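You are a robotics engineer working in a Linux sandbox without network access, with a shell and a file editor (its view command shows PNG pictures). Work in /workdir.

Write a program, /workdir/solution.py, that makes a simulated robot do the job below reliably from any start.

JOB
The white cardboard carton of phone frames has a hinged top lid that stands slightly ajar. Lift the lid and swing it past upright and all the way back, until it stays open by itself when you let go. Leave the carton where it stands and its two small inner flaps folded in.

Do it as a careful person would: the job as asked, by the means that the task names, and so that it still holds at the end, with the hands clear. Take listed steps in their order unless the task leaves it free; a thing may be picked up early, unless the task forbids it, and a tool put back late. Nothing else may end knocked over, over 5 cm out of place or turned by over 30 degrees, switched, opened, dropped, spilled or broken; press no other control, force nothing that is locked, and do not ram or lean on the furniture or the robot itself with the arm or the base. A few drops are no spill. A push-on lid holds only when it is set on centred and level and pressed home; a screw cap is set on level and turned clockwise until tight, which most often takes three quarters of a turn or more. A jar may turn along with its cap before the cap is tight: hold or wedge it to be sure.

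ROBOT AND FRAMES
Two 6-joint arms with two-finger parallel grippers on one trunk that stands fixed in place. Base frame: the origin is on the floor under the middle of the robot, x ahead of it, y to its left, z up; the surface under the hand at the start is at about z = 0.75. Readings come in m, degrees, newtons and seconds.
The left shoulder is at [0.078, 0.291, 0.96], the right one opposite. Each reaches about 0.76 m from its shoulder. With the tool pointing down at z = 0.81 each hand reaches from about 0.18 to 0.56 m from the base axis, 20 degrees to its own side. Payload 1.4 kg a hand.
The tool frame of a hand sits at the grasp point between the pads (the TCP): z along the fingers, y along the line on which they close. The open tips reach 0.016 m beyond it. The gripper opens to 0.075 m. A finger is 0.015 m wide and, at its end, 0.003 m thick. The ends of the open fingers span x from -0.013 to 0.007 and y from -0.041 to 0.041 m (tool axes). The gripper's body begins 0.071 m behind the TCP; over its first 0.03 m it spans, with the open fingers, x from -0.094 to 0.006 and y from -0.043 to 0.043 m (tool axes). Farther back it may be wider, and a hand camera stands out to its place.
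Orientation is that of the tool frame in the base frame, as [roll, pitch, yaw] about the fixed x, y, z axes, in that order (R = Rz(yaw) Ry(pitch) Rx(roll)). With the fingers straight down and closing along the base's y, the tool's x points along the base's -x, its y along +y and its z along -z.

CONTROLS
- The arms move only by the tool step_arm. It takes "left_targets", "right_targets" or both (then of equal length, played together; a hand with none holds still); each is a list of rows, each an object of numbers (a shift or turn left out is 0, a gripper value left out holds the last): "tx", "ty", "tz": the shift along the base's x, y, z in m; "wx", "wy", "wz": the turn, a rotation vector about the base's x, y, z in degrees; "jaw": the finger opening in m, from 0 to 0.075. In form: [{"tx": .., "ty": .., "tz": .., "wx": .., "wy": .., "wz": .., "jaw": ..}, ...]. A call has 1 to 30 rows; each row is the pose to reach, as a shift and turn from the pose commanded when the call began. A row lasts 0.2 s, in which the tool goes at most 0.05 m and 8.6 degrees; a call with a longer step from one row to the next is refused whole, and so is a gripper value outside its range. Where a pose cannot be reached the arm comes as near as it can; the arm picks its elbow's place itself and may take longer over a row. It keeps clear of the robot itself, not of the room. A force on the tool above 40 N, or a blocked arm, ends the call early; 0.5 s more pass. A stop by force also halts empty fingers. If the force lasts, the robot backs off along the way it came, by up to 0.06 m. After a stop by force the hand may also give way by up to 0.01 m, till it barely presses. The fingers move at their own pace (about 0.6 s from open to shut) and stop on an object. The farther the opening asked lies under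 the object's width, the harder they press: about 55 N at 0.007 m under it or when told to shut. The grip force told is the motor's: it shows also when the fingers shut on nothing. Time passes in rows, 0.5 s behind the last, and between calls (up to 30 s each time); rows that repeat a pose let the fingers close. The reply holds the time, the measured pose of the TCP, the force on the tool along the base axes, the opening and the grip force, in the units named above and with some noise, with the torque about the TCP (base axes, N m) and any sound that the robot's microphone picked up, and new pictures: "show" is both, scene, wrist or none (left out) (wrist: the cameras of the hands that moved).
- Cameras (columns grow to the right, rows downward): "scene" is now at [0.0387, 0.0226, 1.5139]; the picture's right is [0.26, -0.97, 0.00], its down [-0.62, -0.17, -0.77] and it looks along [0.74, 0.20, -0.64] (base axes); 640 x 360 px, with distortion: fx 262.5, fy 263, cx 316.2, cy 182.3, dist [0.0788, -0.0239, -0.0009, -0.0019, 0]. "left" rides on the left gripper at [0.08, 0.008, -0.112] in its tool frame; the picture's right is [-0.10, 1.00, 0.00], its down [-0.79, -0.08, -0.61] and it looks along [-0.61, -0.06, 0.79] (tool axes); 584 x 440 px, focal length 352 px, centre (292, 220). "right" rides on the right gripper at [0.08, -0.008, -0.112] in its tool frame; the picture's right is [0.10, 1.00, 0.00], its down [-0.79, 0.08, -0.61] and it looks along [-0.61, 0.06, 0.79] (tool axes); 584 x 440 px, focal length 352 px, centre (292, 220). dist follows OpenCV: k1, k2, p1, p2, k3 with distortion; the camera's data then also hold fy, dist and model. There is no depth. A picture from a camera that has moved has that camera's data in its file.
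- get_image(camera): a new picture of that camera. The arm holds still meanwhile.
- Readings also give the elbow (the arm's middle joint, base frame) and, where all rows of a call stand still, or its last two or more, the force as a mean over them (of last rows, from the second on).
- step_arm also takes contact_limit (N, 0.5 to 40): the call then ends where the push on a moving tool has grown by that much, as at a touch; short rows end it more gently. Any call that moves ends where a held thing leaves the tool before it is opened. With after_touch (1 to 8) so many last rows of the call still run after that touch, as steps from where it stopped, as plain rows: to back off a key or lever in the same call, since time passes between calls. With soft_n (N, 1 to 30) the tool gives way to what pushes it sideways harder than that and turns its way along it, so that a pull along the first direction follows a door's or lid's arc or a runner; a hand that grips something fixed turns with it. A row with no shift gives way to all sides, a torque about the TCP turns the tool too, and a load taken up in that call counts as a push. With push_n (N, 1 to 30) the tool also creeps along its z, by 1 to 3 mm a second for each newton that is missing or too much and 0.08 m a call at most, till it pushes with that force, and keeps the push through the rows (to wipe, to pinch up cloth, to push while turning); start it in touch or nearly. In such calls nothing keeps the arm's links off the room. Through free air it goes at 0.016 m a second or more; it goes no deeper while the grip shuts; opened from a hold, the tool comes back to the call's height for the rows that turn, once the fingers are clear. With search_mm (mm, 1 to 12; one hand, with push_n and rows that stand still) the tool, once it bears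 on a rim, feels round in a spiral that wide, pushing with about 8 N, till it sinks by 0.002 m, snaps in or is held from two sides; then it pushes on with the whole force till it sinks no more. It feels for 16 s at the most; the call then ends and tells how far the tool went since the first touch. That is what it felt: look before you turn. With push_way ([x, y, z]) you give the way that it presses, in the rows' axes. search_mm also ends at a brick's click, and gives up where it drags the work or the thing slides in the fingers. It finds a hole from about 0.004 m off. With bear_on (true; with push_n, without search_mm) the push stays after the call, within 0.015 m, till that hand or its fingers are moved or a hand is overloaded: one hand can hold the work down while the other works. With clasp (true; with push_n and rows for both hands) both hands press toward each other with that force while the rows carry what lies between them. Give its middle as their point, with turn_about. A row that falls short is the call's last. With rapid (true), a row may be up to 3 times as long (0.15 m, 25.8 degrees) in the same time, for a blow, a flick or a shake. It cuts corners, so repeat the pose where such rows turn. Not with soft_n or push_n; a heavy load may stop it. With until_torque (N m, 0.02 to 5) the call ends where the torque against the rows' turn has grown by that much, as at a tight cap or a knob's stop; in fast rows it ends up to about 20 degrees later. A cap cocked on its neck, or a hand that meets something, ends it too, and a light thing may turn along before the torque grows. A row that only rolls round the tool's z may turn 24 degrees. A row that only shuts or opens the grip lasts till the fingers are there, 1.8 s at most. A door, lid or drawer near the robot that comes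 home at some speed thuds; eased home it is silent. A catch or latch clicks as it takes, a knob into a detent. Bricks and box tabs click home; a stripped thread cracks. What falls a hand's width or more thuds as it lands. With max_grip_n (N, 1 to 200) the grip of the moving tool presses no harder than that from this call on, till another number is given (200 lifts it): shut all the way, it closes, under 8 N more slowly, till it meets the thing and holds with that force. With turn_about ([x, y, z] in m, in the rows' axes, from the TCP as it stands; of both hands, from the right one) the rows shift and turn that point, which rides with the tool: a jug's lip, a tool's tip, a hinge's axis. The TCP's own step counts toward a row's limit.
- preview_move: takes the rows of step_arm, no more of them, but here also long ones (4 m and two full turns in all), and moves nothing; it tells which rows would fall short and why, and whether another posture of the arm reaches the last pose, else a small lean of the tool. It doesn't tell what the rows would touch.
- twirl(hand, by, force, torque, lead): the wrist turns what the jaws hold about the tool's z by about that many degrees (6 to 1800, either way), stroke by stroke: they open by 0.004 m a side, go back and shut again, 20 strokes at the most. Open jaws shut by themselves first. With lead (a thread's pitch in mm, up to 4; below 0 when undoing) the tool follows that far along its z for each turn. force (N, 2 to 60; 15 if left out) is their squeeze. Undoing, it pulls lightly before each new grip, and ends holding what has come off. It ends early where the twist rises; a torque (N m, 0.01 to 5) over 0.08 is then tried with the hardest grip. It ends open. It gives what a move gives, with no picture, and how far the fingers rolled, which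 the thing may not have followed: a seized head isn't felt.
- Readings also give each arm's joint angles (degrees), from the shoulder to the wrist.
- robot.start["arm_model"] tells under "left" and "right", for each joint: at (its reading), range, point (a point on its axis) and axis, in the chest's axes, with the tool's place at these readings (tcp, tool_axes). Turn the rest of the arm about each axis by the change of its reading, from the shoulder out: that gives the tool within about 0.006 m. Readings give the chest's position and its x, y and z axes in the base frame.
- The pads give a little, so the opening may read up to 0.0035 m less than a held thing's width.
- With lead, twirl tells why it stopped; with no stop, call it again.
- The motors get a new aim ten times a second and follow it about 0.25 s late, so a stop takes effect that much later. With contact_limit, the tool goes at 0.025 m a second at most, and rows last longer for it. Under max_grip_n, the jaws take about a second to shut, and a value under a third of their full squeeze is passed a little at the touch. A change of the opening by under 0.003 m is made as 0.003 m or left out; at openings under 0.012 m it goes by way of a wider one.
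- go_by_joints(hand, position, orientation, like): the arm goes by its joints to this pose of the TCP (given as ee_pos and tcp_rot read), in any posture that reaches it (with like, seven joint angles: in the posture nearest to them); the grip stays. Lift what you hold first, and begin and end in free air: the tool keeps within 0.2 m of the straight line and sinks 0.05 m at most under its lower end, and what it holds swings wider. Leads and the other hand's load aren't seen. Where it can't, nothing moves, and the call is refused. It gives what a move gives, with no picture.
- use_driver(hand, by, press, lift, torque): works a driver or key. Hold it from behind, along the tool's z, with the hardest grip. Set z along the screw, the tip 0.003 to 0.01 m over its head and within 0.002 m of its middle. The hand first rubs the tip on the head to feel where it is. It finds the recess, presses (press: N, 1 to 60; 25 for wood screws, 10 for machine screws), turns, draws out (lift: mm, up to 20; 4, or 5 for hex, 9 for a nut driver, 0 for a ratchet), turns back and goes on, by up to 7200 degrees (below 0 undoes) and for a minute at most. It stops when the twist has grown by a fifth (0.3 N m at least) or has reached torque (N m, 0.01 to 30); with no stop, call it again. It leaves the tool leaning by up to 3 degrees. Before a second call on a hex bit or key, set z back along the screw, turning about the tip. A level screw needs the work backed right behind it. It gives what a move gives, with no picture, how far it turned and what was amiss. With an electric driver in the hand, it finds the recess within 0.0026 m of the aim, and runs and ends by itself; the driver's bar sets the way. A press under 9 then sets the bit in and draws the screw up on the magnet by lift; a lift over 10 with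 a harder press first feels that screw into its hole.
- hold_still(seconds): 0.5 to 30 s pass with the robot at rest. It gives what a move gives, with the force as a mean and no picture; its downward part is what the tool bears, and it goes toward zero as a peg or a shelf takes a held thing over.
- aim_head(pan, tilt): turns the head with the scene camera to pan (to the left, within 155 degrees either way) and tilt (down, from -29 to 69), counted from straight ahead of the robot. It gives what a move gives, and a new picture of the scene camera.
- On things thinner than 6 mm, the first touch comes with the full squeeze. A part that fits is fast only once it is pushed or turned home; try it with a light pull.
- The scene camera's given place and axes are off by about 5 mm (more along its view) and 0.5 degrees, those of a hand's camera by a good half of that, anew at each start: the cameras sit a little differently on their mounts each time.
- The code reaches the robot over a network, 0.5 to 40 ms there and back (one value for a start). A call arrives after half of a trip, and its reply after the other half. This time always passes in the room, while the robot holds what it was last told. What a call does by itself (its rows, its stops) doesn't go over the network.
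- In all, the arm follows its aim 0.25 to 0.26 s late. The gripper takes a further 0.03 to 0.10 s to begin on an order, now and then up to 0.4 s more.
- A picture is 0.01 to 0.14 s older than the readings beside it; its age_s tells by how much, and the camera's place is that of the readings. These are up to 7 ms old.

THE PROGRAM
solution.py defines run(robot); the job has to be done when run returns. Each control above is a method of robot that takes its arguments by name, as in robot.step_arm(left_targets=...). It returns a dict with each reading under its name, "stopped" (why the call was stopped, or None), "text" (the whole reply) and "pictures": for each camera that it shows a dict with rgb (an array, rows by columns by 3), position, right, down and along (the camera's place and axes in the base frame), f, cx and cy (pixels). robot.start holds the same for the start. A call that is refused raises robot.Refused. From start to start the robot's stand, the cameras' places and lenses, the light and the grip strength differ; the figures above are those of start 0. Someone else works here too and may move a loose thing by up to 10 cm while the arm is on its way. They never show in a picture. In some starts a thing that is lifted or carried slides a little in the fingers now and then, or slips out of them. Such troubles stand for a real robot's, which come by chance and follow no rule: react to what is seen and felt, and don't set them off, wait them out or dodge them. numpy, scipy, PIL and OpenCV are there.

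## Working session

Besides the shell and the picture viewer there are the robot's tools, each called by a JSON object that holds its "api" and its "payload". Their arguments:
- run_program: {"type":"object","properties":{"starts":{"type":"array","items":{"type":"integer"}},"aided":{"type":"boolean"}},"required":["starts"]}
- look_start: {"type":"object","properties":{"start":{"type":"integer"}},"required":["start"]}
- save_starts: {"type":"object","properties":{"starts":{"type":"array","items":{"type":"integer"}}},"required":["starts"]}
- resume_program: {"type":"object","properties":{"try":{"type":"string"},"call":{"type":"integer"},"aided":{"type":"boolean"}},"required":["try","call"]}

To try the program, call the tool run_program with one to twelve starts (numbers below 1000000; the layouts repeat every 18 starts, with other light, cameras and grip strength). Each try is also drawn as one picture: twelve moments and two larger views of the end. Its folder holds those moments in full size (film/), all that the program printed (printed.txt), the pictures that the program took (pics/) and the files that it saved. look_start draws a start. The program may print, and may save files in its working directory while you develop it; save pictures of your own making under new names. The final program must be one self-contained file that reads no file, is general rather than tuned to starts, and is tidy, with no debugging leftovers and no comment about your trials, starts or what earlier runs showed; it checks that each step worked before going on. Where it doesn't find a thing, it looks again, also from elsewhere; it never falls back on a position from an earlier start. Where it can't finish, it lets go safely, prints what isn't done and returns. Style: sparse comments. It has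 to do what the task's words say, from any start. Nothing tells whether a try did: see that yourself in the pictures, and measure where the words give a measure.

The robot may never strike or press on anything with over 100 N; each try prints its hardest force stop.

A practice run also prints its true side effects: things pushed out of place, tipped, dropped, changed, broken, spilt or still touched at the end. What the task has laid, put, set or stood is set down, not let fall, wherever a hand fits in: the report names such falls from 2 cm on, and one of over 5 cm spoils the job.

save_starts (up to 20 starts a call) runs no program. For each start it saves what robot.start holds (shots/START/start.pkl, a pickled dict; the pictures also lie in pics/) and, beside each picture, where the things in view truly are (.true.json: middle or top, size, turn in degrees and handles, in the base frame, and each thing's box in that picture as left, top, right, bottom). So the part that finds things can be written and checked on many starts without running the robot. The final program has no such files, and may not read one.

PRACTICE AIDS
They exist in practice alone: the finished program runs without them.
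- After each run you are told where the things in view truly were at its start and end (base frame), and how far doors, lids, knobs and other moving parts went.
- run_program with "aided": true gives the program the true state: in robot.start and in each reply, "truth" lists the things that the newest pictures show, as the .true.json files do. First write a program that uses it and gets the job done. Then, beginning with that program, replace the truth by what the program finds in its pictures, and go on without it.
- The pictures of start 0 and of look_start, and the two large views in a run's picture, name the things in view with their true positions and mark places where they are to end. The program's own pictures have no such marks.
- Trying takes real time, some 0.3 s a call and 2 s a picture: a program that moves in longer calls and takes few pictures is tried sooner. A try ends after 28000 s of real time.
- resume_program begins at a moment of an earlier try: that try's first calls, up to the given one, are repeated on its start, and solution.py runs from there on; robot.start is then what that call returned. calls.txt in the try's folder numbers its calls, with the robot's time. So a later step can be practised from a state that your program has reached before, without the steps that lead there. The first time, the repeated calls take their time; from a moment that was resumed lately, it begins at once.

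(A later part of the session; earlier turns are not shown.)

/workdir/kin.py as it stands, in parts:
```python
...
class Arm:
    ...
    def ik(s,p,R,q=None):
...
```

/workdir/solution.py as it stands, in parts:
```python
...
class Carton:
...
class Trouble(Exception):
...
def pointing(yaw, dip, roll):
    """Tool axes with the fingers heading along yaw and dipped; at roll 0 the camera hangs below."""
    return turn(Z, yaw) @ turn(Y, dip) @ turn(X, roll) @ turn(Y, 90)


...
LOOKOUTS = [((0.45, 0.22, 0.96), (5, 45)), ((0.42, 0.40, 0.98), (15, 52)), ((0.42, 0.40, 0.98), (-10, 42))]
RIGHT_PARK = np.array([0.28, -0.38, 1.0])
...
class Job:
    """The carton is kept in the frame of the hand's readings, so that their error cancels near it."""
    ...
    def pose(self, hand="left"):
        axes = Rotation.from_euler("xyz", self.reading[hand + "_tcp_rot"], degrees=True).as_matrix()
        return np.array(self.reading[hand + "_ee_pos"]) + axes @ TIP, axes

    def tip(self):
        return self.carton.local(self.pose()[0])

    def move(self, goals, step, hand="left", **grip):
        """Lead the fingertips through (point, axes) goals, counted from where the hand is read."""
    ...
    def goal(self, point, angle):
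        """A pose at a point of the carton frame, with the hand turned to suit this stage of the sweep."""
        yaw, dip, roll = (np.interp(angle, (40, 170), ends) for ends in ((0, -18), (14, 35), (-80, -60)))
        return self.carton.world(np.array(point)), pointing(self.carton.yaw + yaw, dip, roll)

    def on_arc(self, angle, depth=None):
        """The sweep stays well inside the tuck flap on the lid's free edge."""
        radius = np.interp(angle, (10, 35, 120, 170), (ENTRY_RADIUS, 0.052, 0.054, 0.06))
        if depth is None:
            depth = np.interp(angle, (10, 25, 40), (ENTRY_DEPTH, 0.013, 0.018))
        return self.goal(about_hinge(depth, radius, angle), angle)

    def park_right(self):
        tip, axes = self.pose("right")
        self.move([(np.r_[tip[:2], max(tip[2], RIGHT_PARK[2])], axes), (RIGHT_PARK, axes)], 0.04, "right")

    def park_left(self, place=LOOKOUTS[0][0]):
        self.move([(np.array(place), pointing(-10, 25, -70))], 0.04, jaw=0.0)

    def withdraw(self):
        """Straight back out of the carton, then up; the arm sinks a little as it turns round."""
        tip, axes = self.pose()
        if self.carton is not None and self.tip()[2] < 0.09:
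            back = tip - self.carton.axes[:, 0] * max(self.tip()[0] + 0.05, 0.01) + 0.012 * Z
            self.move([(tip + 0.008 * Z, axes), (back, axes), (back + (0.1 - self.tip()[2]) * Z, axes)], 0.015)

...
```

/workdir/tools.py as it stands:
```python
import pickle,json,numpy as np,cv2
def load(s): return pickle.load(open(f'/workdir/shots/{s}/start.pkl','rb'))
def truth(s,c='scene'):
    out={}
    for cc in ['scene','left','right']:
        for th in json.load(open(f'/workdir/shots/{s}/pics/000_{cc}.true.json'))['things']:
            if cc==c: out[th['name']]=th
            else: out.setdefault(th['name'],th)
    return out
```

{"api": "run_program", "payload": {"starts": [6,7,8,9,10,12], "aided": true}}

```text
start 6: the program ran to its end; ended at 70 s after 38 calls; force stops 0; side effects: none; picture: runs/010_start6/film.png
truly, at the start (base frame, m): carton lid middle [0.621, 0.095, 0.852], turned to 18.0 degrees (shut 0.0, open 200.0); side key middle [0.571, -0.335, 0.753], turned -77.0 degrees; charging board middle [0.564, -0.216, 0.755], turned -90.0 degrees; SIM tray middle [0.587, -0.32, 0.755], turned -20.0 degrees; charging board middle [0.578, -0.23, 0.751], turned 174.0 degrees; charging board middle [0.588, -0.251, 0.752], turned -74.0 degrees; charging board middle [0.562, -0.195, 0.751], turned 110.0 degrees; charging board middle [0.592, -0.242, 0.757], turned -1.0 degrees; charging board middle [0.579, -0.216, 0.753], turned -125.0 degrees; SIM tray middle [0.599, -0.317, 0.755], turned -20.0 degrees; torn flex connector middle [0.597, -0.245, 0.759], turned 27.0 degrees; charging board middle [0.593, -0.237, 0.756], turned 149.0 degrees; SIM tray middle [0.6, -0.332, 0.753], turned -18.0 degrees; charging board middle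 [0.575, -0.18, 0.757], turned 137.0 degrees; charging board middle [0.564, -0.164, 0.753], turned -57.0 degrees; SIM tray middle [0.594, -0.205, 0.757], turned -109.0 degrees
truly, at the end (base frame, m): carton lid middle [0.619, 0.002, 0.82], turned to 200.0 degrees (shut 0.0, open 200.0); front carton flap middle [0.565, 0.093, 0.836], turned to -0.0 degrees (shut 0.0, open 190.0); sleeved phone frame middle [0.621, 0.131, 0.792], turned -91.0 degrees; clear bracket dish middle [0.61, 0.192, 0.763], turned -90.0 degrees; sleeved phone frame middle [0.621, 0.125, 0.792], turned -91.0 degrees; sleeved phone frame middle [0.622, 0.119, 0.792], turned -91.0 degrees; sleeved phone frame middle [0.622, 0.112, 0.792], turned -91.0 degrees; sleeved phone frame middle [0.622, 0.106, 0.794], turned -91.0 degrees; sleeved phone frame middle [0.62, 0.1, 0.791], turned -91.0 degrees; sleeved phone frame middle [0.62, 0.093, 0.794], turned -91.0 degrees; tweezer leg middle [0.669, 0.269, 0.817], turned to -0.0 degrees (shut 0.0, open 3.0); tweezers middle [0.669, 0.268, 0.81], turned -159.0 degrees; sleeved phone frame middle [0.62, 0.087, 0.791], turned -91.0 degrees; sleeved phone frame middle [0.619, 0.081, 0.794], turned -91.0 degrees; white carton middle [0.621, 0.093, 0.792], turned -91.0 degrees; sleeved phone frame middle [0.62, 0.075, 0.791], turned -91.0 degrees
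truly, parts that move: carton lid turns from 0 (shut) to 200 (open) degrees: 18 at the start, 18 to 200 on the way, 200 at the end; front carton flap turns from 0 (shut) to 190 (open) degrees: -0 at the start, -0 to -0 on the way, -0 at the end; tweezer leg turns from 0 (shut) to 3 (open) degrees: -0 at the start, -0 to -0 on the way, -0 at the end; turning tool caddy turns from 0 (shut) to 360 (open) degrees: 0 at the start, 0 to 0 on the way, 0 at the end; tweezer leg turns from 0 (shut) to 3 (open) degrees: -0 at the start, -0 to -0 on the way, -0 at the end; tweezer leg turns from 0 (shut) to 3 (open) degrees: -0 at the start, -0 to -0 on the way, -0 at the end; pliers handle turns from 0 (shut) to 25 (open) degrees: 0 at the start, 0 to 0 on the way, 0 at the end; back carton flap turns from 0 (shut) to 190 (open) degrees: -0 at the start, -0 to -0 on the way, -0 at the end
Backing off: the right hand fell short of its goal.
The lid stays open at 200 degrees.

start 7: the program ran to its end; ended at 70 s after 39 calls; force stops 0; side effects: none; picture: runs/010_start7/film.png
truly, at the start (base frame, m): carton lid middle [0.671, 0.095, 0.852], turned to 18.0 degrees (shut 0.0, open 200.0); charging board middle [0.614, -0.216, 0.755], turned -90.0 degrees; SIM tray middle [0.637, -0.32, 0.755], turned -20.0 degrees; charging board middle [0.612, -0.195, 0.751], turned 110.0 degrees; charging board middle [0.628, -0.23, 0.751], turned 174.0 degrees; charging board middle [0.638, -0.251, 0.752], turned -74.0 degrees; charging board middle [0.629, -0.216, 0.753], turned -125.0 degrees; charging board middle [0.642, -0.242, 0.757], turned -1.0 degrees; side key middle [0.629, -0.394, 0.753], turned -16.0 degrees; SIM tray middle [0.649, -0.317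, 0.755], turned -20.0 degrees; torn flex connector middle [0.647, -0.245, 0.759], turned 27.0 degrees; charging board middle [0.643, -0.237, 0.756], turned 149.0 degrees; antenna strip middle [0.635, -0.391, 0.753], turned -15.0 degrees; SIM tray middle [0.65, -0.332, 0.753], turned -18.0 degrees; charging board middle [0.614, -0.164, 0.753], turned -57.0 degrees; charging board middle [0.625, -0.18, 0.757], turned 137.0 degrees
truly, at the end (base frame, m): carton lid middle [0.669, 0.002, 0.82], turned to 200.0 degrees (shut 0.0, open 200.0); front carton flap middle [0.615, 0.093, 0.836], turned to -0.0 degrees (shut 0.0, open 190.0); clear bracket dish middle [0.66, 0.192, 0.763], turned -90.0 degrees; sleeved phone frame middle [0.671, 0.131, 0.792], turned -91.0 degrees; sleeved phone frame middle [0.671, 0.125, 0.792], turned -91.0 degrees; sleeved phone frame middle [0.672, 0.119, 0.792], turned -91.0 degrees; sleeved phone frame middle [0.672, 0.112, 0.792], turned -91.0 degrees; sleeved phone frame middle [0.672, 0.106, 0.794], turned -91.0 degrees; sleeved phone frame middle [0.67, 0.1, 0.791], turned -91.0 degrees; sleeved phone frame middle [0.67, 0.093, 0.794], turned -91.0 degrees; tweezer leg middle [0.719, 0.269, 0.817], turned to -0.0 degrees (shut 0.0, open 3.0); tweezers middle [0.719, 0.268, 0.81], turned -159.0 degrees; sleeved phone frame middle [0.67, 0.087, 0.791], turned -91.0 degrees; sleeved phone frame middle [0.669, 0.081, 0.794], turned -91.0 degrees; white carton middle [0.671, 0.093, 0.792], turned -91.0 degrees; sleeved phone frame middle [0.67, 0.075, 0.791], turned -91.0 degrees
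truly, parts that move: carton lid turns from 0 (shut) to 200 (open) degrees: 18 at the start, 18 to 200 on the way, 200 at the end; front carton flap turns from 0 (shut) to 190 (open) degrees: -0 at the start, -0 to -0 on the way, -0 at the end; tweezer leg turns from 0 (shut) to 3 (open) degrees: -0 at the start, -0 to -0 on the way, -0 at the end; tweezer leg turns from 0 (shut) to 3 (open) degrees: -0 at the start, -0 to -0 on the way, -0 at the end; turning tool caddy turns from 0 (shut) to 360 (open) degrees: 0 at the start, 0 to 0 on the way, 0 at the end; pliers handle turns from 0 (shut) to 25 (open) degrees: 0 at the start, 0 to 0 on the way, 0 at the end; tweezer leg turns from 0 (shut) to 3 (open) degrees: -0 at the start, -0 to -0 on the way, -0 at the end; back carton flap turns from 0 (shut) to 190 (open) degrees: -0 at the start, -0 to -0 on the way, -0 at the end
Backing off: the right hand fell short of its goal.
Backing off: the right hand fell short of its goal.
Backing off: the right hand fell short of its goal.
The lid stays open at 201 degrees.

start 8: the program ran to its end; ended at 70 s after 37 calls; force stops 0; side effects: none; picture: runs/010_start8/film.png
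truly, at the start (base frame, m): carton lid middle [0.671, 0.045, 0.852], turned to 18.0 degrees (shut 0.0, open 200.0); front carton flap middle [0.615, 0.043, 0.836], turned to -0.0 degrees (shut 0.0, open 190.0); SIM tray middle [0.593, -0.136, 0.751], turned -30.0 degrees; SIM tray middle [0.605, -0.167, 0.755], turned -20.0 degrees; charging board middle [0.605, -0.179, 0.754], turned -70.0 degrees; shield can middle [0.608, -0.196, 0.757], turned -140.0 degrees
truly, at the end (base frame, m): carton lid middle [0.669, -0.048, 0.82], turned to 200.0 degrees (shut 0.0, open 200.0); front carton flap middle [0.615, 0.043, 0.836], turned to -0.0 degrees (shut 0.0, open 190.0); clear bracket dish middle [0.66, 0.142, 0.763], turned -90.0 degrees; tweezer leg middle [0.719, 0.219, 0.817], turned to -0.0 degrees (shut 0.0, open 3.0); tweezers middle [0.719, 0.218, 0.81], turned -159.0 degrees; sleeved phone frame middle [0.671, 0.081, 0.792], turned -91.0 degrees; sleeved phone frame middle [0.671, 0.075, 0.792], turned -91.0 degrees; sleeved phone frame middle [0.672, 0.069, 0.792], turned -91.0 degrees; sleeved phone frame middle [0.672, 0.062, 0.792], turned -91.0 degrees; cracked phone middle [0.65, 0.372, 0.757], turned -98.0 degrees; sleeved phone frame middle [0.672, 0.056, 0.794], turned -91.0 degrees; sleeved phone frame middle [0.67, 0.05, 0.791], turned -91.0 degrees; sleeved phone frame middle [0.67, 0.043, 0.794], turned -91.0 degrees; sleeved phone frame middle [0.67, 0.037, 0.791], turned -91.0 degrees; sleeved phone frame middle [0.669, 0.031, 0.794], turned -91.0 degrees; white carton middle [0.671, 0.043, 0.792], turned -91.0 degrees
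truly, parts that move: carton lid turns from 0 (shut) to 200 (open) degrees: 18 at the start, 18 to 200 on the way, 200 at the end; front carton flap turns from 0 (shut) to 190 (open) degrees: -0 at the start, -0 to -0 on the way, -0 at the end; tweezer leg turns from 0 (shut) to 3 (open) degrees: -0 at the start, -0 to -0 on the way, -0 at the end; pliers handle turns from 0 (shut) to 25 (open) degrees: 0 at the start, 0 to 0 on the way, 0 at the end; turning tool caddy turns from 0 (shut) to 360 (open) degrees: 0 at the start, 0 to 0 on the way, 0 at the end; back carton flap turns from 0 (shut) to 190 (open) degrees: -0 at the start, -0 to -0 on the way, -0 at the end
The lid stays open at 201 degrees.

start 9: the program ran to its end; ended at 68 s after 37 calls; force stops 0; side effects: none; picture: runs/010_start9/film.png
truly, at the start (base frame, m): carton lid middle [0.621, 0.095, 0.852], turned to 18.0 degrees (shut 0.0, open 200.0); side key middle [0.571, -0.335, 0.753], turned -77.0 degrees; charging board middle [0.564, -0.216, 0.755], turned -90.0 degrees; SIM tray middle [0.587, -0.32, 0.755], turned -20.0 degrees; charging board middle [0.578, -0.23, 0.751], turned 174.0 degrees; charging board middle [0.588, -0.251, 0.752], turned -74.0 degrees; charging board middle [0.562, -0.195, 0.751], turned 110.0 degrees; charging board middle [0.592, -0.242, 0.757], turned -1.0 degrees; charging board middle [0.579, -0.216, 0.753], turned -125.0 degrees; SIM tray middle [0.599, -0.317, 0.755], turned -20.0 degrees; torn flex connector middle [0.597, -0.245, 0.759], turned 27.0 degrees; charging board middle [0.593, -0.237, 0.756], turned 149.0 degrees; SIM tray middle [0.6, -0.332, 0.753], turned -18.0 degrees; charging board middle [0.575, -0.18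, 0.757], turned 137.0 degrees; charging board middle [0.564, -0.164, 0.753], turned -57.0 degrees; SIM tray middle [0.594, -0.205, 0.757], turned -109.0 degrees
truly, at the end (base frame, m): carton lid middle [0.619, 0.002, 0.82], turned to 199.8 degrees (shut 0.0, open 200.0); front carton flap middle [0.565, 0.093, 0.836], turned to -0.0 degrees (shut 0.0, open 190.0); sleeved phone frame middle [0.621, 0.131, 0.792], turned -91.0 degrees; clear bracket dish middle [0.61, 0.192, 0.763], turned -90.0 degrees; sleeved phone frame middle [0.621, 0.125, 0.792], turned -91.0 degrees; sleeved phone frame middle [0.622, 0.119, 0.792], turned -91.0 degrees; sleeved phone frame middle [0.622, 0.112, 0.792], turned -91.0 degrees; tweezer leg middle [0.669, 0.269, 0.817], turned to -0.0 degrees (shut 0.0, open 3.0); sleeved phone frame middle [0.622, 0.106, 0.794], turned -91.0 degrees; tweezers middle [0.669, 0.268, 0.81], turned -159.0 degrees; sleeved phone frame middle [0.62, 0.1, 0.791], turned -91.0 degrees; sleeved phone frame middle [0.62, 0.093, 0.794], turned -91.0 degrees; sleeved phone frame middle [0.62, 0.087, 0.791], turned -91.0 degrees; sleeved phone frame middle [0.619, 0.081, 0.794], turned -91.0 degrees; white carton middle [0.621, 0.093, 0.792], turned -91.0 degrees; sleeved phone frame middle [0.62, 0.075, 0.791], turned -91.0 degrees
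truly, parts that move: carton lid turns from 0 (shut) to 200 (open) degrees: 18 at the start, 18 to 199.8 on the way, 199.8 at the end; front carton flap turns from 0 (shut) to 190 (open) degrees: -0 at the start, -0 to -0 on the way, -0 at the end; tweezer leg turns from 0 (shut) to 3 (open) degrees: -0 at the start, -0 to -0 on the way, -0 at the end; pliers handle turns from 0 (shut) to 25 (open) degrees: 0 at the start, 0 to 0 on the way, 0 at the end; turning tool caddy turns from 0 (shut) to 360 (open) degrees: 0 at the start, 0 to 0 on the way, 0 at the end; back carton flap turns from 0 (shut) to 190 (open) degrees: -0 at the start, -0 to -0 on the way, -0 at the end
The lid stays open at 200 degrees.

start 10: the program ran to its end; ended at 8 s after 6 calls; force stops 0; side effects: none; picture: runs/010_start10/film.png
truly, at the start (base frame, m): carton lid middle [0.671, 0.095, 0.852], turned to 18.0 degrees (shut 0.0, open 200.0); charging board middle [0.614, -0.216, 0.755], turned -90.0 degrees; SIM tray middle [0.637, -0.32, 0.755], turned -20.0 degrees; charging board middle [0.612, -0.195, 0.751], turned 110.0 degrees; charging board middle [0.628, -0.23, 0.751], turned 174.0 degrees; charging board middle [0.638, -0.251, 0.752], turned -74.0 degrees; charging board middle [0.629, -0.216, 0.753], turned -125.0 degrees; charging board middle [0.642, -0.242, 0.757], turned -1.0 degrees; SIM tray middle [0.649, -0.317, 0.755], turned -20.0 degrees; torn flex connector middle [0.647, -0.245, 0.759], turned 27.0 degrees; charging board middle [0.643, -0.237, 0.756], turned 149.0 degrees; SIM tray middle [0.65, -0.332, 0.753], turned -18.0 degrees; charging board middle [0.614, -0.164, 0.753], turned -57.0 degrees; charging board middle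 [0.625, -0.18, 0.757], turned 137.0 degrees; SIM tray middle [0.644, -0.205, 0.757], turned -109.0 degrees; charging board middle [0.664, -0.266, 0.755], turned -123.0 degrees
truly, at the end (base frame, m): carton lid middle [0.671, 0.095, 0.852], turned to 18.0 degrees (shut 0.0, open 200.0); front carton flap middle [0.615, 0.093, 0.836], turned to -0.0 degrees (shut 0.0, open 190.0); sleeved phone frame middle [0.671, 0.131, 0.792], turned -91.0 degrees; clear bracket dish middle [0.66, 0.192, 0.763], turned -90.0 degrees; white carton middle [0.671, 0.093, 0.792], turned -91.0 degrees; sleeved phone frame middle [0.67, 0.062, 0.791], turned -91.0 degrees; side key middle [0.621, -0.335, 0.753], turned -77.0 degrees; charging board middle [0.614, -0.216, 0.755], turned -90.0 degrees; SIM tray middle [0.637, -0.32, 0.755], turned -20.0 degrees; charging board middle [0.612, -0.195, 0.751], turned 110.0 degrees; charging board middle [0.628, -0.23, 0.751], turned 174.0 degrees; charging board middle [0.629, -0.216, 0.753], turned -125.0 degrees; charging board middle [0.638, -0.251, 0.752], turned -74.0 degrees; charging board middle [0.642, -0.242, 0.757], turned -1.0 degrees; torn flex connector middle [0.647, -0.245, 0.759], turned 27.0 degrees; SIM tray middle [0.649, -0.317, 0.755], turned -20.0 degrees
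truly, parts that move: carton lid turns from 0 (shut) to 200 (open) degrees: 18 at the start, 18 to 18 on the way, 18 at the end; front carton flap turns from 0 (shut) to 190 (open) degrees: -0 at the start, -0 to -0 on the way, -0 at the end
Backing off: the right hand fell short of its goal.
Backing off: the right hand fell short of its goal.
Backing off: the right hand fell short of its goal.
Backing off: the right hand fell short of its goal.
Backing off: the right hand fell short of its goal.
Not done: the lid is not open all the way.

start 12: the program ran to its end; ended at 71 s after 37 calls; force stops 0; side effects: none; picture: runs/010_start12/film.png
truly, at the start (base frame, m): carton lid middle [0.671, 0.045, 0.852], turned to 18.0 degrees (shut 0.0, open 200.0); SIM tray middle [0.593, -0.136, 0.751], turned -30.0 degrees; front carton flap middle [0.615, 0.043, 0.836], turned to -0.0 degrees (shut 0.0, open 190.0); SIM tray middle [0.605, -0.167, 0.755], turned -20.0 degrees; charging board middle [0.605, -0.179, 0.754], turned -70.0 degrees; shield can middle [0.608, -0.196, 0.757], turned -140.0 degrees; charging board middle [0.614, -0.214, 0.753], turned -57.0 degrees; charging board middle [0.619, -0.194, 0.753], turned -91.0 degrees; charging board middle [0.612, -0.245, 0.751], turned 110.0 degrees; charging board middle [0.625, -0.23, 0.757], turned 137.0 degrees; SIM tray middle [0.635, -0.168, 0.755], turned 10.0 degrees; charging board middle [0.614, -0.266, 0.755], turned -90.0 degrees; SIM tray middle [0.637, -0.207, 0.756], turned -95.0 degrees; SIM tray middle [0.642, -0.185, 0.753], turned -47.0 degrees; SIM tray middle [0.644, -0.13, 0.751], turned -50.0 degrees
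truly, at the end (base frame, m): carton lid middle [0.669, -0.049, 0.823], turned to 196.3 degrees (shut 0.0, open 200.0); front carton flap middle [0.615, 0.043, 0.836], turned to -0.0 degrees (shut 0.0, open 190.0); clear bracket dish middle [0.66, 0.142, 0.763], turned -90.0 degrees; tweezer leg middle [0.719, 0.218, 0.817], turned to -0.0 degrees (shut 0.0, open 3.0); tweezers middle [0.719, 0.218, 0.81], turned -159.0 degrees; sleeved phone frame middle [0.671, 0.081, 0.792], turned -91.0 degrees; sleeved phone frame middle [0.671, 0.075, 0.792], turned -91.0 degrees; cracked phone middle [0.65, 0.372, 0.757], turned -98.0 degrees; sleeved phone frame middle [0.672, 0.068, 0.792], turned -91.0 degrees; sleeved phone frame middle [0.672, 0.062, 0.792], turned -91.0 degrees; sleeved phone frame middle [0.672, 0.056, 0.794], turned -91.0 degrees; sleeved phone frame middle [0.67, 0.05, 0.791], turned -91.0 degrees; sleeved phone frame middle [0.67, 0.043, 0.794], turned -91.0 degrees; sleeved phone frame middle [0.67, 0.037, 0.791], turned -91.0 degrees; sleeved phone frame middle [0.669, 0.031, 0.794], turned -91.0 degrees; white carton middle [0.671, 0.043, 0.792], turned -91.0 degrees
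truly, parts that move: carton lid turns from 0 (shut) to 200 (open) degrees: 18 at the start, 18 to 196.3 on the way, 196.3 at the end; front carton flap turns from 0 (shut) to 190 (open) degrees: -0 at the start, -0 to -0 on the way, -0 at the end; tweezer leg turns from 0 (shut) to 3 (open) degrees: -0 at the start, -0 to -0 on the way, -0 at the end; pliers handle turns from 0 (shut) to 25 (open) degrees: 0 at the start, 0 to 0 on the way, 0 at the end; turning tool caddy turns from 0 (shut) to 360 (open) degrees: 0 at the start, 0 to 0 on the way, 0 at the end; tweezer leg turns from 0 (shut) to 3 (open) degrees: -0 at the start, -0 to -0 on the way, -0 at the end; tweezer leg turns from 0 (shut) to 3 (open) degrees: -0 at the start, -0 to -0 on the way, -0 at the end; back carton flap turns from 0 (shut) to 190 (open) degrees: -0 at the start, -0 to -0 on the way, -0 at the end
The lid stays open at 196 degrees.
```

```bash
cd /workdir && python3 - <<'E'
import pickle,numpy as np
from tools import *
L=pickle.load(open('runs/010_start10/log.pkl','rb'))
for n,rep in L[:2]: print(n,rep['text'][:1500],'\n')
for n,rep in L: print(n,rep['right_ee_pos'],rep['right_tcp_rot'],rep['right_joint angles'])
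for s in range(18):
    st=load(s); print(s,st['left_ee_pos'],st['left_tcp_rot'],st['right_ee_pos'],st['right_tcp_rot'],st['right_joint angles'],st['head pan, tilt'])
E
cat runs/010_start{6,7,8,9,12}/notes.txt | cut -c1-125
```

```text
step_arm clock: 1.4
left_ee_pos: [0.299, 0.1462, 1.0289]
left_tcp_rot: [-179.5, 0.1, 179.8]
left_wrist_force: [0.1, -0.3, 0.0]
left_torque: [-0.01, -0.01, 0.03]
left_gripper_width: 0.0751
left_gripper_force: 0.2
left_joint angles: [28.3, 11.7, 0.0, 80.4, 87.6, 89.6, 28.1]
left_elbow: [0.1249, 0.2651, 1.218]
right_ee_pos: [0.3944, -0.3004, 1.0057]
right_tcp_rot: [-179.7, -0.8, -179.7]
right_wrist_force: [-6.8, 1.1, -4.1]
right_torque: [-0.03, -0.08, -0.04]
right_gripper_width: 0.0751
right_gripper_force: 0.0
right_joint angles: [0.1, 25.5, 0.0, 67.4, 87.8, 90.4, -0.2]
right_elbow: [0.1939, -0.3, 1.198]
right hand out of reach, approached as far as the arm can: row 4 (row 4: joint 4 at its end (1 is at the shoulder); short by 0.005 m and 0.0 degrees)
right joints allow a turn about the tool's z of: [120.0, -120.0]
chest position: [0.0, 0.0001, 0.96]
chest axes: [[1.0, 0.0, 0.0], [0.0, 1.0, 0.0], [0.0, 0.0, 1.0]]
head pan, tilt: [-2.5, 60.6] 

step_arm clock: 2.1
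left_ee_pos: [0.299, 0.1462, 1.0289]
left_tcp_rot: [-179.5, 0.1, 179.8]
left_wrist_force: [-0.3, -0.1, -0.3]
left_torque: [-0.01, 0.02, 0.03]
left_gripper_width: 0.0751
left_gripper_force: 0.0
left_joint angles: [28.3, 11.7, 0.0, 80.4, 87.6, 89.6, 28.1]
left_elbow: [0.1249, 0.2651, 1.218]
right_ee_pos: [0.3949, -0.3006, 1.0071]
right_tcp_rot: [-179.6, -0.5, -179.7]
right_wrist_force: [0.1, -0.3, -1.3]
right_torque: [0.02, -0.01, 0.0]
right_gripper_width: 0.0751
right_gripper_force: 0.0
right_joint angles: [0.1, 25.5, 0.0, 67.1, 87.9, 90.4, -0.2]
right_elbow: [0.1939, -0.3, 1.198]
right hand out of reach, approached as far as the arm can: row 1 (row 1: joint 4 at its end (1 is at the shoulder); short by 0.008 m and 0.0 degrees)
right joints allow a turn about the tool's z of: [120.0, -120.0]
chest position: [0.0, 0.0001, 0.96]
chest axes: [[1.0, 0.0, 0.0], [0.0, 1.0, 0.0], [0.0, 0.0, 1.0]]
head pan, tilt: [-2.5, 60.6] 

step_arm [0.3944, -0.3004, 1.0057] [-179.7, -0.8, -179.7] [0.1, 25.5, 0.0, 67.4, 87.8, 90.4, -0.2]
step_arm [0.3949, -0.3006, 1.0071] [-179.6, -0.5, -179.7] [0.1, 25.5, 0.0, 67.1, 87.9, 90.4, -0.2]
step_arm [0.3956, -0.3003, 1.0073] [-179.6, -0.2, -179.7] [0.1, 25.3, 0.0, 67.3, 87.6, 90.4, -0.2]
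step_arm [0.3946, -0.2997, 1.0076] [-179.6, -0.3, -179.6] [0.2, 25.3, 0.0, 67.3, 87.8, 90.4, -0.1]
step_arm [0.3947, -0.2998, 1.0098] [-179.6, 0.1, -179.6] [0.2, 24.9, 0.0, 67.3, 87.7, 90.4, -0.1]
step_arm [0.3947, -0.3, 1.0099] [-179.6, 0.2, -179.6] [0.2, 24.8, 0.0, 67.4, 87.6, 90.4, -0.2]
0 [0.2871, 0.1719, 1.0292] [179.7, 0.1, 179.9] [0.397, -0.2993, 0.8843] [-179.6, 0.0, -179.4] [0.3, 26.8, 0.0, 93.3, 59.9, 90.4, -0.3] [15.0, 40.1]
1 [0.3015, 0.159, 1.0307] [-179.1, 2.6, 180.0] [0.2582, -0.0912, 1.029] [-180.0, 0.4, -179.9] [40.9, 11.2, 0.0, 80.9, 87.5, 90.3, 40.8] [7.7, 57.2]
2 [0.2519, 0.1028, 1.0298] [-179.6, -0.1, 179.8] [0.2561, -0.0975, 1.0296] [-179.9, 0.3, -179.9] [40.4, 10.1, 0.0, 82.1, 87.6, 90.3, 40.2] [0.5, 53.3]
3 [0.2806, 0.1792, 1.03] [-179.5, 0.1, 179.8] [0.2521, -0.1056, 1.0298] [180.0, 0.3, -179.9] [39.5, 8.2, 0.0, 84.4, 87.2, 90.1, 39.4] [15.2, 44.8]
4 [0.2963, 0.1527, 1.0301] [-179.4, 0.2, 179.9] [0.2598, -0.0842, 1.0287] [179.8, 0.4, -179.9] [41.6, 12.5, 0.0, 79.5, 87.5, 90.1, 41.5] [23.6, 37.4]
5 [0.2598, 0.4635, 1.0267] [179.3, 0.0, -179.8] [0.2473, -0.114, 1.0294] [179.6, -0.1, -179.9] [38.7, 6.2, 0.0, 86.8, 86.9, 89.7, 38.5] [-2.7, 43.6]
6 [0.2806, 0.1826, 1.0299] [179.9, 0.5, 179.8] [0.3977, -0.2996, 0.8842] [-179.6, 0.2, -179.5] [0.3, 26.8, 0.0, 93.3, 59.7, 90.4, -0.2] [18.5, 46.3]
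7 [0.2947, 0.1542, 1.0298] [-179.6, 0.0, 179.8] [0.3977, -0.3022, 0.8845] [-179.7, 0.1, -179.9] [-0.2, 26.8, 0.0, 93.3, 59.8, 90.3, -0.3] [-20.3, 42.1]
8 [0.2503, 0.1081, 1.0293] [-179.9, -0.1, 179.8] [0.2553, -0.1019, 1.0291] [178.7, 1.0, -179.9] [39.4, 7.9, 0.0, 84.7, 85.8, 89.6, 39.3] [-4.6, 44.3]
9 [0.2445, 0.4786, 1.0277] [179.2, -0.1, -179.8] [0.3985, -0.2994, 0.8845] [-179.6, 0.4, -179.4] [0.3, 26.8, 0.0, 93.2, 59.6, 90.4, -0.3] [0.5, 44.7]
10 [0.299, 0.1462, 1.0289] [-179.5, 0.1, 179.8] [0.3959, -0.2999, 0.8844] [-179.7, -0.3, -179.7] [0.2, 26.8, 0.0, 93.4, 60.1, 90.3, -0.1] [-2.5, 60.6]
11 [0.2595, 0.4629, 1.0273] [179.5, 0.0, -179.8] [0.2574, -0.0873, 1.0289] [179.6, -0.1, -179.8] [41.2, 11.8, 0.0, 80.4, 87.7, 89.6, 41.0] [8.0, 41.3]
12 [0.2448, 0.1168, 1.0293] [179.8, -0.7, 179.8] [0.2961, -0.148, 1.0292] [179.8, -0.5, -179.4] [28.3, 11.7, 0.0, 80.5, 88.2, 89.6, 27.7] [14.3, 44.8]
13 [0.259, 0.4638, 1.0266] [179.1, -0.1, -179.8] [0.3974, -0.2998, 0.8845] [-179.5, 0.1, -179.6] [0.3, 26.8, 0.0, 93.3, 59.9, 90.5, -0.1] [0.3, 44.0]
14 [0.2598, 0.4643, 1.0261] [179.1, 0.0, -179.9] [0.2547, -0.0956, 1.0301] [179.5, 0.0, -179.8] [40.4, 10.0, 0.0, 82.2, 87.4, 89.6, 40.2] [11.4, 59.5]
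15 [0.2475, 0.1121, 1.0299] [-179.6, -0.3, 179.8] [0.297, -0.1486, 1.0287] [179.6, -0.1, -179.8] [28.1, 11.3, 0.0, 81.0, 87.6, 89.6, 27.9] [-6.9, 42.0]
16 [0.2592, 0.4636, 1.0262] [179.2, -0.1, 180.0] [0.2568, -0.0952, 1.0294] [-179.9, 0.4, -179.9] [40.5, 10.5, 0.0, 81.7, 87.5, 90.3, 40.5] [-14.0, 40.9]
17 [0.2914, 0.1648, 1.0295] [179.8, 0.3, 180.0] [0.3979, -0.3013, 0.8848] [-179.7, 0.2, -179.8] [-0.1, 26.8, 0.0, 93.2, 59.8, 90.3, -0.2] [-18.2, 37.9]
survey 18.0 0.66 [0.5264 0.0429 0.836 ] -0.19 | true 18.0 [0.621, 0.093, 0.792]
look 0.71 [-117.4   40.4   94. ] [14.8  3.2 14.3] -1.0 17.58 0.75 | true 18.0 [0.621, 0.093, 0.792]
look 0.63 [-50.6  56.6  27.9] [-3.8  5.1  1.4] -0.97 18.51 0.77 | true 18.0 [0.621, 0.093, 0.792]
look 0.59 [-18.2  61.3  10.8] [-0.3 -0.3  0.9] -1.03 18.5 0.77 | true 18.0 [0.621, 0.093, 0.792]
look 0.6 [11.3 62.  11.1] [-0.6  0.2 -0. ] -0.99 18.49 0.76 | true 18.0 [0.621, 0.093, 0.792]
look 0.58 [15.8 43.9 22.3] [-0.1 -3.1  1.1] -1.16 39.27 0.74 | true 39.1 [0.621, 0.093, 0.792]
look 0.67 [-53.9 -41.5  24.7] [ 1.9 -3.6 -0.6] -0.66 167.54 0.6 | true 166.8 [0.621, 0.093, 0.792]
pressed 196.0 [-1.3  0.9 -4.2] | true 199.8 [0.621, 0.093, 0.792]
look 0.71 [-47.8 -40.2  26.7] [-2.6  0.2  0.9] -1.83 200.15 0.73 | true 200.0 [0.621, 0.093, 0.792]
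look 0.71 [-100.3  -25.   120. ] [ 4.1  3.2 -0.6] -1.25 199.83 0.75 | true 200.0 [0.621, 0.093, 0.792]
survey 18.0 0.6 [0.5809 0.0618 0.836 ] 0.25 | true 18.0 [0.671, 0.093, 0.792]
look 0.71 [-112.6   51.8  109.5] [ 13.  -10.9  -1.5] -2.05 17.59 0.73 | true 18.0 [0.671, 0.093, 0.792]
look 0.62 [-62.   61.1  33.3] [ 3.   0.8 -3.1] -1.78 18.56 0.74 | true 18.0 [0.671, 0.093, 0.792]
look 0.56 [-15.9  62.6  10.7] [-1.4 -0.3  1.1] -1.67 18.51 0.61 | true 18.0 [0.671, 0.093, 0.792]
look 0.54 [ 9.  63.1 10.2] [-0.3 -0.7  0.4] -1.74 18.4 0.58 | true 18.0 [0.671, 0.093, 0.792]
look 0.57 [18.1 44.9 23.1] [-1.4 -3.   1.1] -2.0 38.35 0.62 | true 38.0 [0.671, 0.093, 0.792]
look 0.7 [-48.  -46.4  22.8] [-3.1  1.8  2.8] -1.85 174.34 0.61 | true 173.3 [0.671, 0.093, 0.792]
pressed 196.0 [-0.   1.  -0.4] | true 196.8 [0.671, 0.093, 0.792]
look 0.7 [-46.8 -38.7  21.9] [-3.2  0.2  0.7] -3.38 200.42 0.64 | true 200.0 [0.671, 0.093, 0.792]
look 0.67 [-100.8  -32.4  119.4] [4.6 6.4 0.5] -2.53 200.67 0.7 | true 200.0 [0.671, 0.093, 0.792]
survey 18.0 0.61 [ 5.898e-01 -3.000e-04  8.360e-01] -0.51 | true 18.0 [0.671, 0.043, 0.792]
look 0.63 [-110.8   38.1  120. ] [  6.9   2.5 -11.3] -3.28 17.49 0.74 | true 18.0 [0.671, 0.043, 0.792]
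look 0.53 [-63.9  63.   37. ] [ 8.5 -0.7 -6.1] -2.55 18.43 0.7 | true 18.0 [0.671, 0.043, 0.792]
look 0.5 [-15.   63.6   8.2] [-1.9 -0.   2.7] -3.77 17.24 0.5 | true 18.0 [0.671, 0.043, 0.792]
look 0.53 [ 9.2 61.  12.4] [ 0.4  0.8 -1.6] -2.67 18.55 0.62 | true 18.0 [0.671, 0.043, 0.792]
look 0.51 [17.5 43.3 17.2] [-1.9 -2.6  1.4] -2.98 32.98 0.67 | true 32.5 [0.671, 0.043, 0.792]
look 0.62 [-45.  -46.5  19.7] [-5.8  3.   4.2] -3.14 180.75 0.52 | true 179.4 [0.671, 0.043, 0.792]
pressed 196.0 [ 0.9 -0.6  1.1] | true 196.5 [0.671, 0.043, 0.792]
look 0.62 [-48.5 -38.9  23.1] [-2.3 -0.1  0.7] -4.39 200.58 0.64 | true 200.0 [0.671, 0.043, 0.792]
look 0.59 [-98.3 -27.2 117.7] [2.  4.1 1.7] -3.78 200.75 0.69 | true 200.0 [0.671, 0.043, 0.792]
survey 18.0 0.61 [0.5319 0.0544 0.836 ] -0.52 | true 18.0 [0.621, 0.093, 0.792]
look 0.73 [-115.    44.6  110.7] [11.7 -5.6 -3.6] -2.0 17.6 0.76 | true 18.0 [0.621, 0.093, 0.792]
look 0.61 [-58.   63.8  33.5] [ 2.9 -0.7 -4. ] -0.97 18.41 0.76 | true 18.0 [0.621, 0.093, 0.792]
look 0.6 [-17.8  63.1   8.7] [-0.2 -0.4  0.6] -0.94 18.49 0.7 | true 18.0 [0.621, 0.093, 0.792]
look 0.56 [ 9.4 62.8 10.6] [-0.7 -0.7  1.7] -1.71 18.21 0.63 | true 18.0 [0.621, 0.093, 0.792]
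look 0.57 [15.4 43.1 24.5] [-1.1 -2.  -0.2] -1.16 40.83 0.64 | true 40.6 [0.621, 0.093, 0.792]
look 0.7 [-48.5 -46.3  22.6] [-2.5  1.8  4. ] -1.79 174.01 0.61 | true 172.5 [0.621, 0.093, 0.792]
pressed 196.0 [ 0.1 -0.2 -0.6] | true 196.1 [0.621, 0.093, 0.792]
look 0.69 [-48.5 -39.5  23.3] [-2.8 -0.2  0.5] -3.0 200.26 0.69 | true 199.8 [0.621, 0.093, 0.792]
look 0.69 [-97.5 -28.1 117.8] [2.4 3.6 1.6] -2.57 200.43 0.7 | true 199.8 [0.621, 0.093, 0.792]
survey 18.0 0.68 [ 0.5907 -0.0042  0.836 ] -0.99 | true 18.0 [0.671, 0.043, 0.792]
look 0.7 [-106.2   39.9  126.9] [  4.9   5.  -16.2] -1.02 17.89 0.85 | true 18.0 [0.671, 0.043, 0.792]
look 0.63 [-63.5  62.3  34.3] [ 8.6 -2.4 -5.8] -0.61 18.31 0.77 | true 18.0 [0.671, 0.043, 0.792]
look 0.63 [-18.5  62.    9.8] [-0.2  0.3  2. ] -1.77 18.01 0.64 | true 18.0 [0.671, 0.043, 0.792]
look 0.65 [ 9.  62.  12.2] [-0.1 -0.  -1.6] -0.6 18.46 0.69 | true 18.0 [0.671, 0.043, 0.792]
look 0.63 [18.4 45.8 19.5] [-1.6 -2.7  2.3] -1.36 36.82 0.66 | true 36.5 [0.671, 0.043, 0.792]
look 0.73 [-47.9 -47.5  19.4] [-5.6  4.5  2.8] -0.65 176.37 0.6 | true 175.5 [0.671, 0.043, 0.792]
pressed 196.0 [ 2.5 -0.3  2.9] | true 194.3 [0.671, 0.043, 0.792]
look 0.72 [-48.5 -40.5  21.3] [-2.3 -0.   0.6] -1.85 196.76 0.69 | true 196.3 [0.671, 0.043, 0.792]
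look 0.69 [-98.7 -31.3 116.8] [2.1 6.6 2.3] -1.83 196.18 0.72 | true 196.3 [0.671, 0.043, 0.792]
```

```bash
cd /workdir && python3 - <<'E'
s=open('ctl.txt').read()
def rep(a,b):
    global s
    assert s.count(a)==1,a
    s=s.replace(a,b)
rep("""        tip, axes = self.pose("right")
        self.move([(np.r_[tip[:2], max(tip[2], RIGHT_PARK[2])], axes), (RIGHT_PARK, axes)], 0.04, "right")
""","""        self.move([(RIGHT_PARK, pointing(0, 60, 0))], 0.04, "right")
""")
rep("RIGHT_PARK = np.array([0.28, -0.38, 1.0])","RIGHT_PARK = np.array([0.35, -0.40, 0.96])")
rep("seen.fit < 0.42 or","seen.fit < 0.38 or")
open('ctl.txt','w').write(s)
E
cat vis.txt ctl.txt dev.txt > solution.py
cat > t11.py <<'E'
from kin import *; from tools import *
import solution as S
np.set_printoptions(precision=2,suppress=True,linewidth=200)
print(S.pointing(0,90,0))
class Fake:
    def __init__(s,st): s.start=st; s.cur=dict(st); s.q={h:np.array(st[h+'_joint angles']) for h in ('left','right')}; s.A={h:Arm(st,h) for h in s.q}; s.out=[]
    def step_arm(s,**kw):
        (k,rows),=kw.items(); h=k.split('_')[0]; A=s.A[h]
        p0=np.array(s.cur[h+'_ee_pos']); R0=Rot.from_euler('xyz',s.cur[h+'_tcp_rot'],degrees=True)
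        ms=[]
        for r in rows:
            p=p0+[r['tx'],r['ty'],r['tz']]; R=Rot.from_rotvec([r['wx'],r['wy'],r['wz']],degrees=True)*R0
            q,e,a=A.ik(p,R.as_matrix(),s.q[h]); s.q[h]=q
            m=np.minimum(q-A.rng[:,0],A.rng[:,1]-q)[A.idx]; ms.append((m.min(),A.idx[m.argmin()],e))
        s.cur[h+'_ee_pos']=p; s.cur[h+'_tcp_rot']=R.as_euler('xyz',degrees=True); s.cur['stopped']=None
        w=min(ms); s.out.append(f'{h[0]} n{len(rows)} m{w[0]:.0f} j{w[1]} row{ms.index(w)} e{max(m[2] for m in ms):.0f}')
        return s.cur
for st in range(18):
    F=Fake(load(st)); J=S.Job(F); J.park_right(); J.park_left()
    J.carton=S.Carton(np.array([0.541,0.048,0.836]),np.eye(3)); J.move([J.goal((-0.10,0.04,0.11),170)],0.035); J.park_left(S.LOOKOUTS[1][0])
    print(st,F.out)
E
python3 t11.py
```

```text
[[-1.  0.  0.]
 [ 0.  1.  0.]
 [-0.  0. -1.]]
0 ['r n6 m33 j4 row0 e0', 'l n14 m7 j4 row0 e0', 'l n5 m29 j3 row0 e0', 'l n9 m30 j3 row3 e0']
1 ['r n10 m5 j4 row0 e0', 'l n14 m9 j4 row0 e0', 'l n5 m29 j3 row0 e0', 'l n9 m30 j3 row3 e0']
2 ['r n10 m5 j4 row0 e0', 'l n14 m7 j4 row0 e0', 'l n5 m29 j3 row0 e0', 'l n9 m30 j3 row3 e0']
3 ['r n9 m6 j4 row0 e0', 'l n14 m7 j4 row0 e0', 'l n5 m29 j3 row0 e0', 'l n9 m30 j3 row3 e0']
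4 ['r n10 m5 j4 row0 e0', 'l n14 m7 j4 row0 e0', 'l n5 m29 j3 row0 e0', 'l n9 m30 j3 row3 e0']
5 ['r n9 m6 j4 row0 e0', 'l n14 m4 j4 row0 e0', 'l n5 m29 j3 row0 e0', 'l n9 m30 j3 row3 e0']
6 ['r n6 m33 j4 row0 e0', 'l n14 m7 j4 row0 e0', 'l n5 m29 j3 row0 e0', 'l n9 m30 j3 row3 e0']
7 ['r n6 m33 j4 row0 e0', 'l n14 m7 j4 row0 e0', 'l n5 m29 j3 row0 e0', 'l n9 m30 j3 row3 e0']
8 ['r n9 m7 j4 row0 e0', 'l n14 m7 j4 row0 e0', 'l n5 m29 j3 row0 e0', 'l n9 m30 j3 row3 e0']
9 ['r n6 m33 j4 row0 e0', 'l n14 m4 j4 row0 e0', 'l n5 m29 j3 row0 e0', 'l n9 m30 j3 row3 e0']
10 ['r n6 m32 j4 row0 e0', 'l n14 m7 j4 row0 e0', 'l n5 m29 j3 row0 e0', 'l n9 m30 j3 row3 e0']
11 ['r n10 m5 j4 row0 e0', 'l n14 m4 j4 row0 e0', 'l n5 m29 j3 row0 e0', 'l n9 m30 j3 row3 e0']
12 ['r n8 m6 j4 row0 e0', 'l n14 m6 j4 row0 e0', 'l n5 m29 j3 row0 e0', 'l n9 m30 j3 row3 e0']
13 ['r n6 m33 j4 row0 e0', 'l n14 m4 j4 row0 e0', 'l n5 m29 j3 row0 e0', 'l n9 m30 j3 row3 e0']
14 ['r n10 m5 j4 row0 e0', 'l n14 m4 j4 row0 e0', 'l n5 m29 j3 row0 e0', 'l n9 m30 j3 row3 e0']
15 ['r n8 m6 j4 row0 e0', 'l n14 m7 j4 row0 e0', 'l n5 m29 j3 row0 e0', 'l n9 m30 j3 row3 e0']
16 ['r n10 m5 j4 row0 e0', 'l n14 m4 j4 row0 e0', 'l n5 m29 j3 row0 e0', 'l n9 m30 j3 row3 e0']
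17 ['r n6 m33 j4 row0 e0', 'l n14 m7 j4 row0 e0', 'l n5 m29 j3 row0 e0', 'l n9 m30 j3 row3 e0']
```

```bash
cd /workdir && python3 - <<'E'
s=open('ctl.txt').read()
def rep(a,b):
    global s
    assert s.count(a)==1,a
    s=s.replace(a,b)
rep("self.move([self.goal(gap + (-0.075, 0, 0.045), 0), self.goal(gap + (-0.055, 0, 0.02), 0)], 0.02)",
    "self.move([self.goal(gap + (-0.085, 0, 0.06), 0), self.goal(gap + (-0.065, 0, 0.035), 0)], 0.02)")
rep("self.move([self.goal(gap + (-0.028, 0, 0.005), 0)], 0.01)","self.move([self.goal(gap + (-0.05, 0, 0.012), 0), self.goal(gap + (-0.028, 0, 0.002), 0)], 0.01)")
open('ctl.txt','w').write(s)
E
cat > faults.txt <<'E'


ONCE = set()
def once(k):
    if k in ONCE: return False
    ONCE.add(k); return True
def pan(job): return round(job.robot.start['head pan, tilt'][0])
_survey, _locate, _sweep = Job.survey, Job.locate, Job.sweep
def survey(self):
    _survey(self)
    if pan(self) == 0 and once('s'): self.carton.origin = self.carton.origin + (0.07, 0.06, 0)
def locate(self):
    _locate(self)
    if pan(self) == -18 and once('l'): self.carton.origin = self.carton.origin + (-0.06, -0.05, 0)
def sweep(self, start):
    stop = {-7: 95, 15: 125, 8: 65}.get(pan(self))
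    if stop and once('w'):
        self.move([self.on_arc(a) for a in np.linspace(start, stop, 7)[1:]], 0.012)
        if stop == 95: self.withdraw(); self.carton = None
        raise Trouble('injected')
    _sweep(self, start)
Job.survey, Job.locate, Job.sweep = survey, locate, sweep
E
cat vis.txt ctl.txt dev.txt faults.txt > solution.py; python3 -c "import solution"
```

```text
(no output)
```

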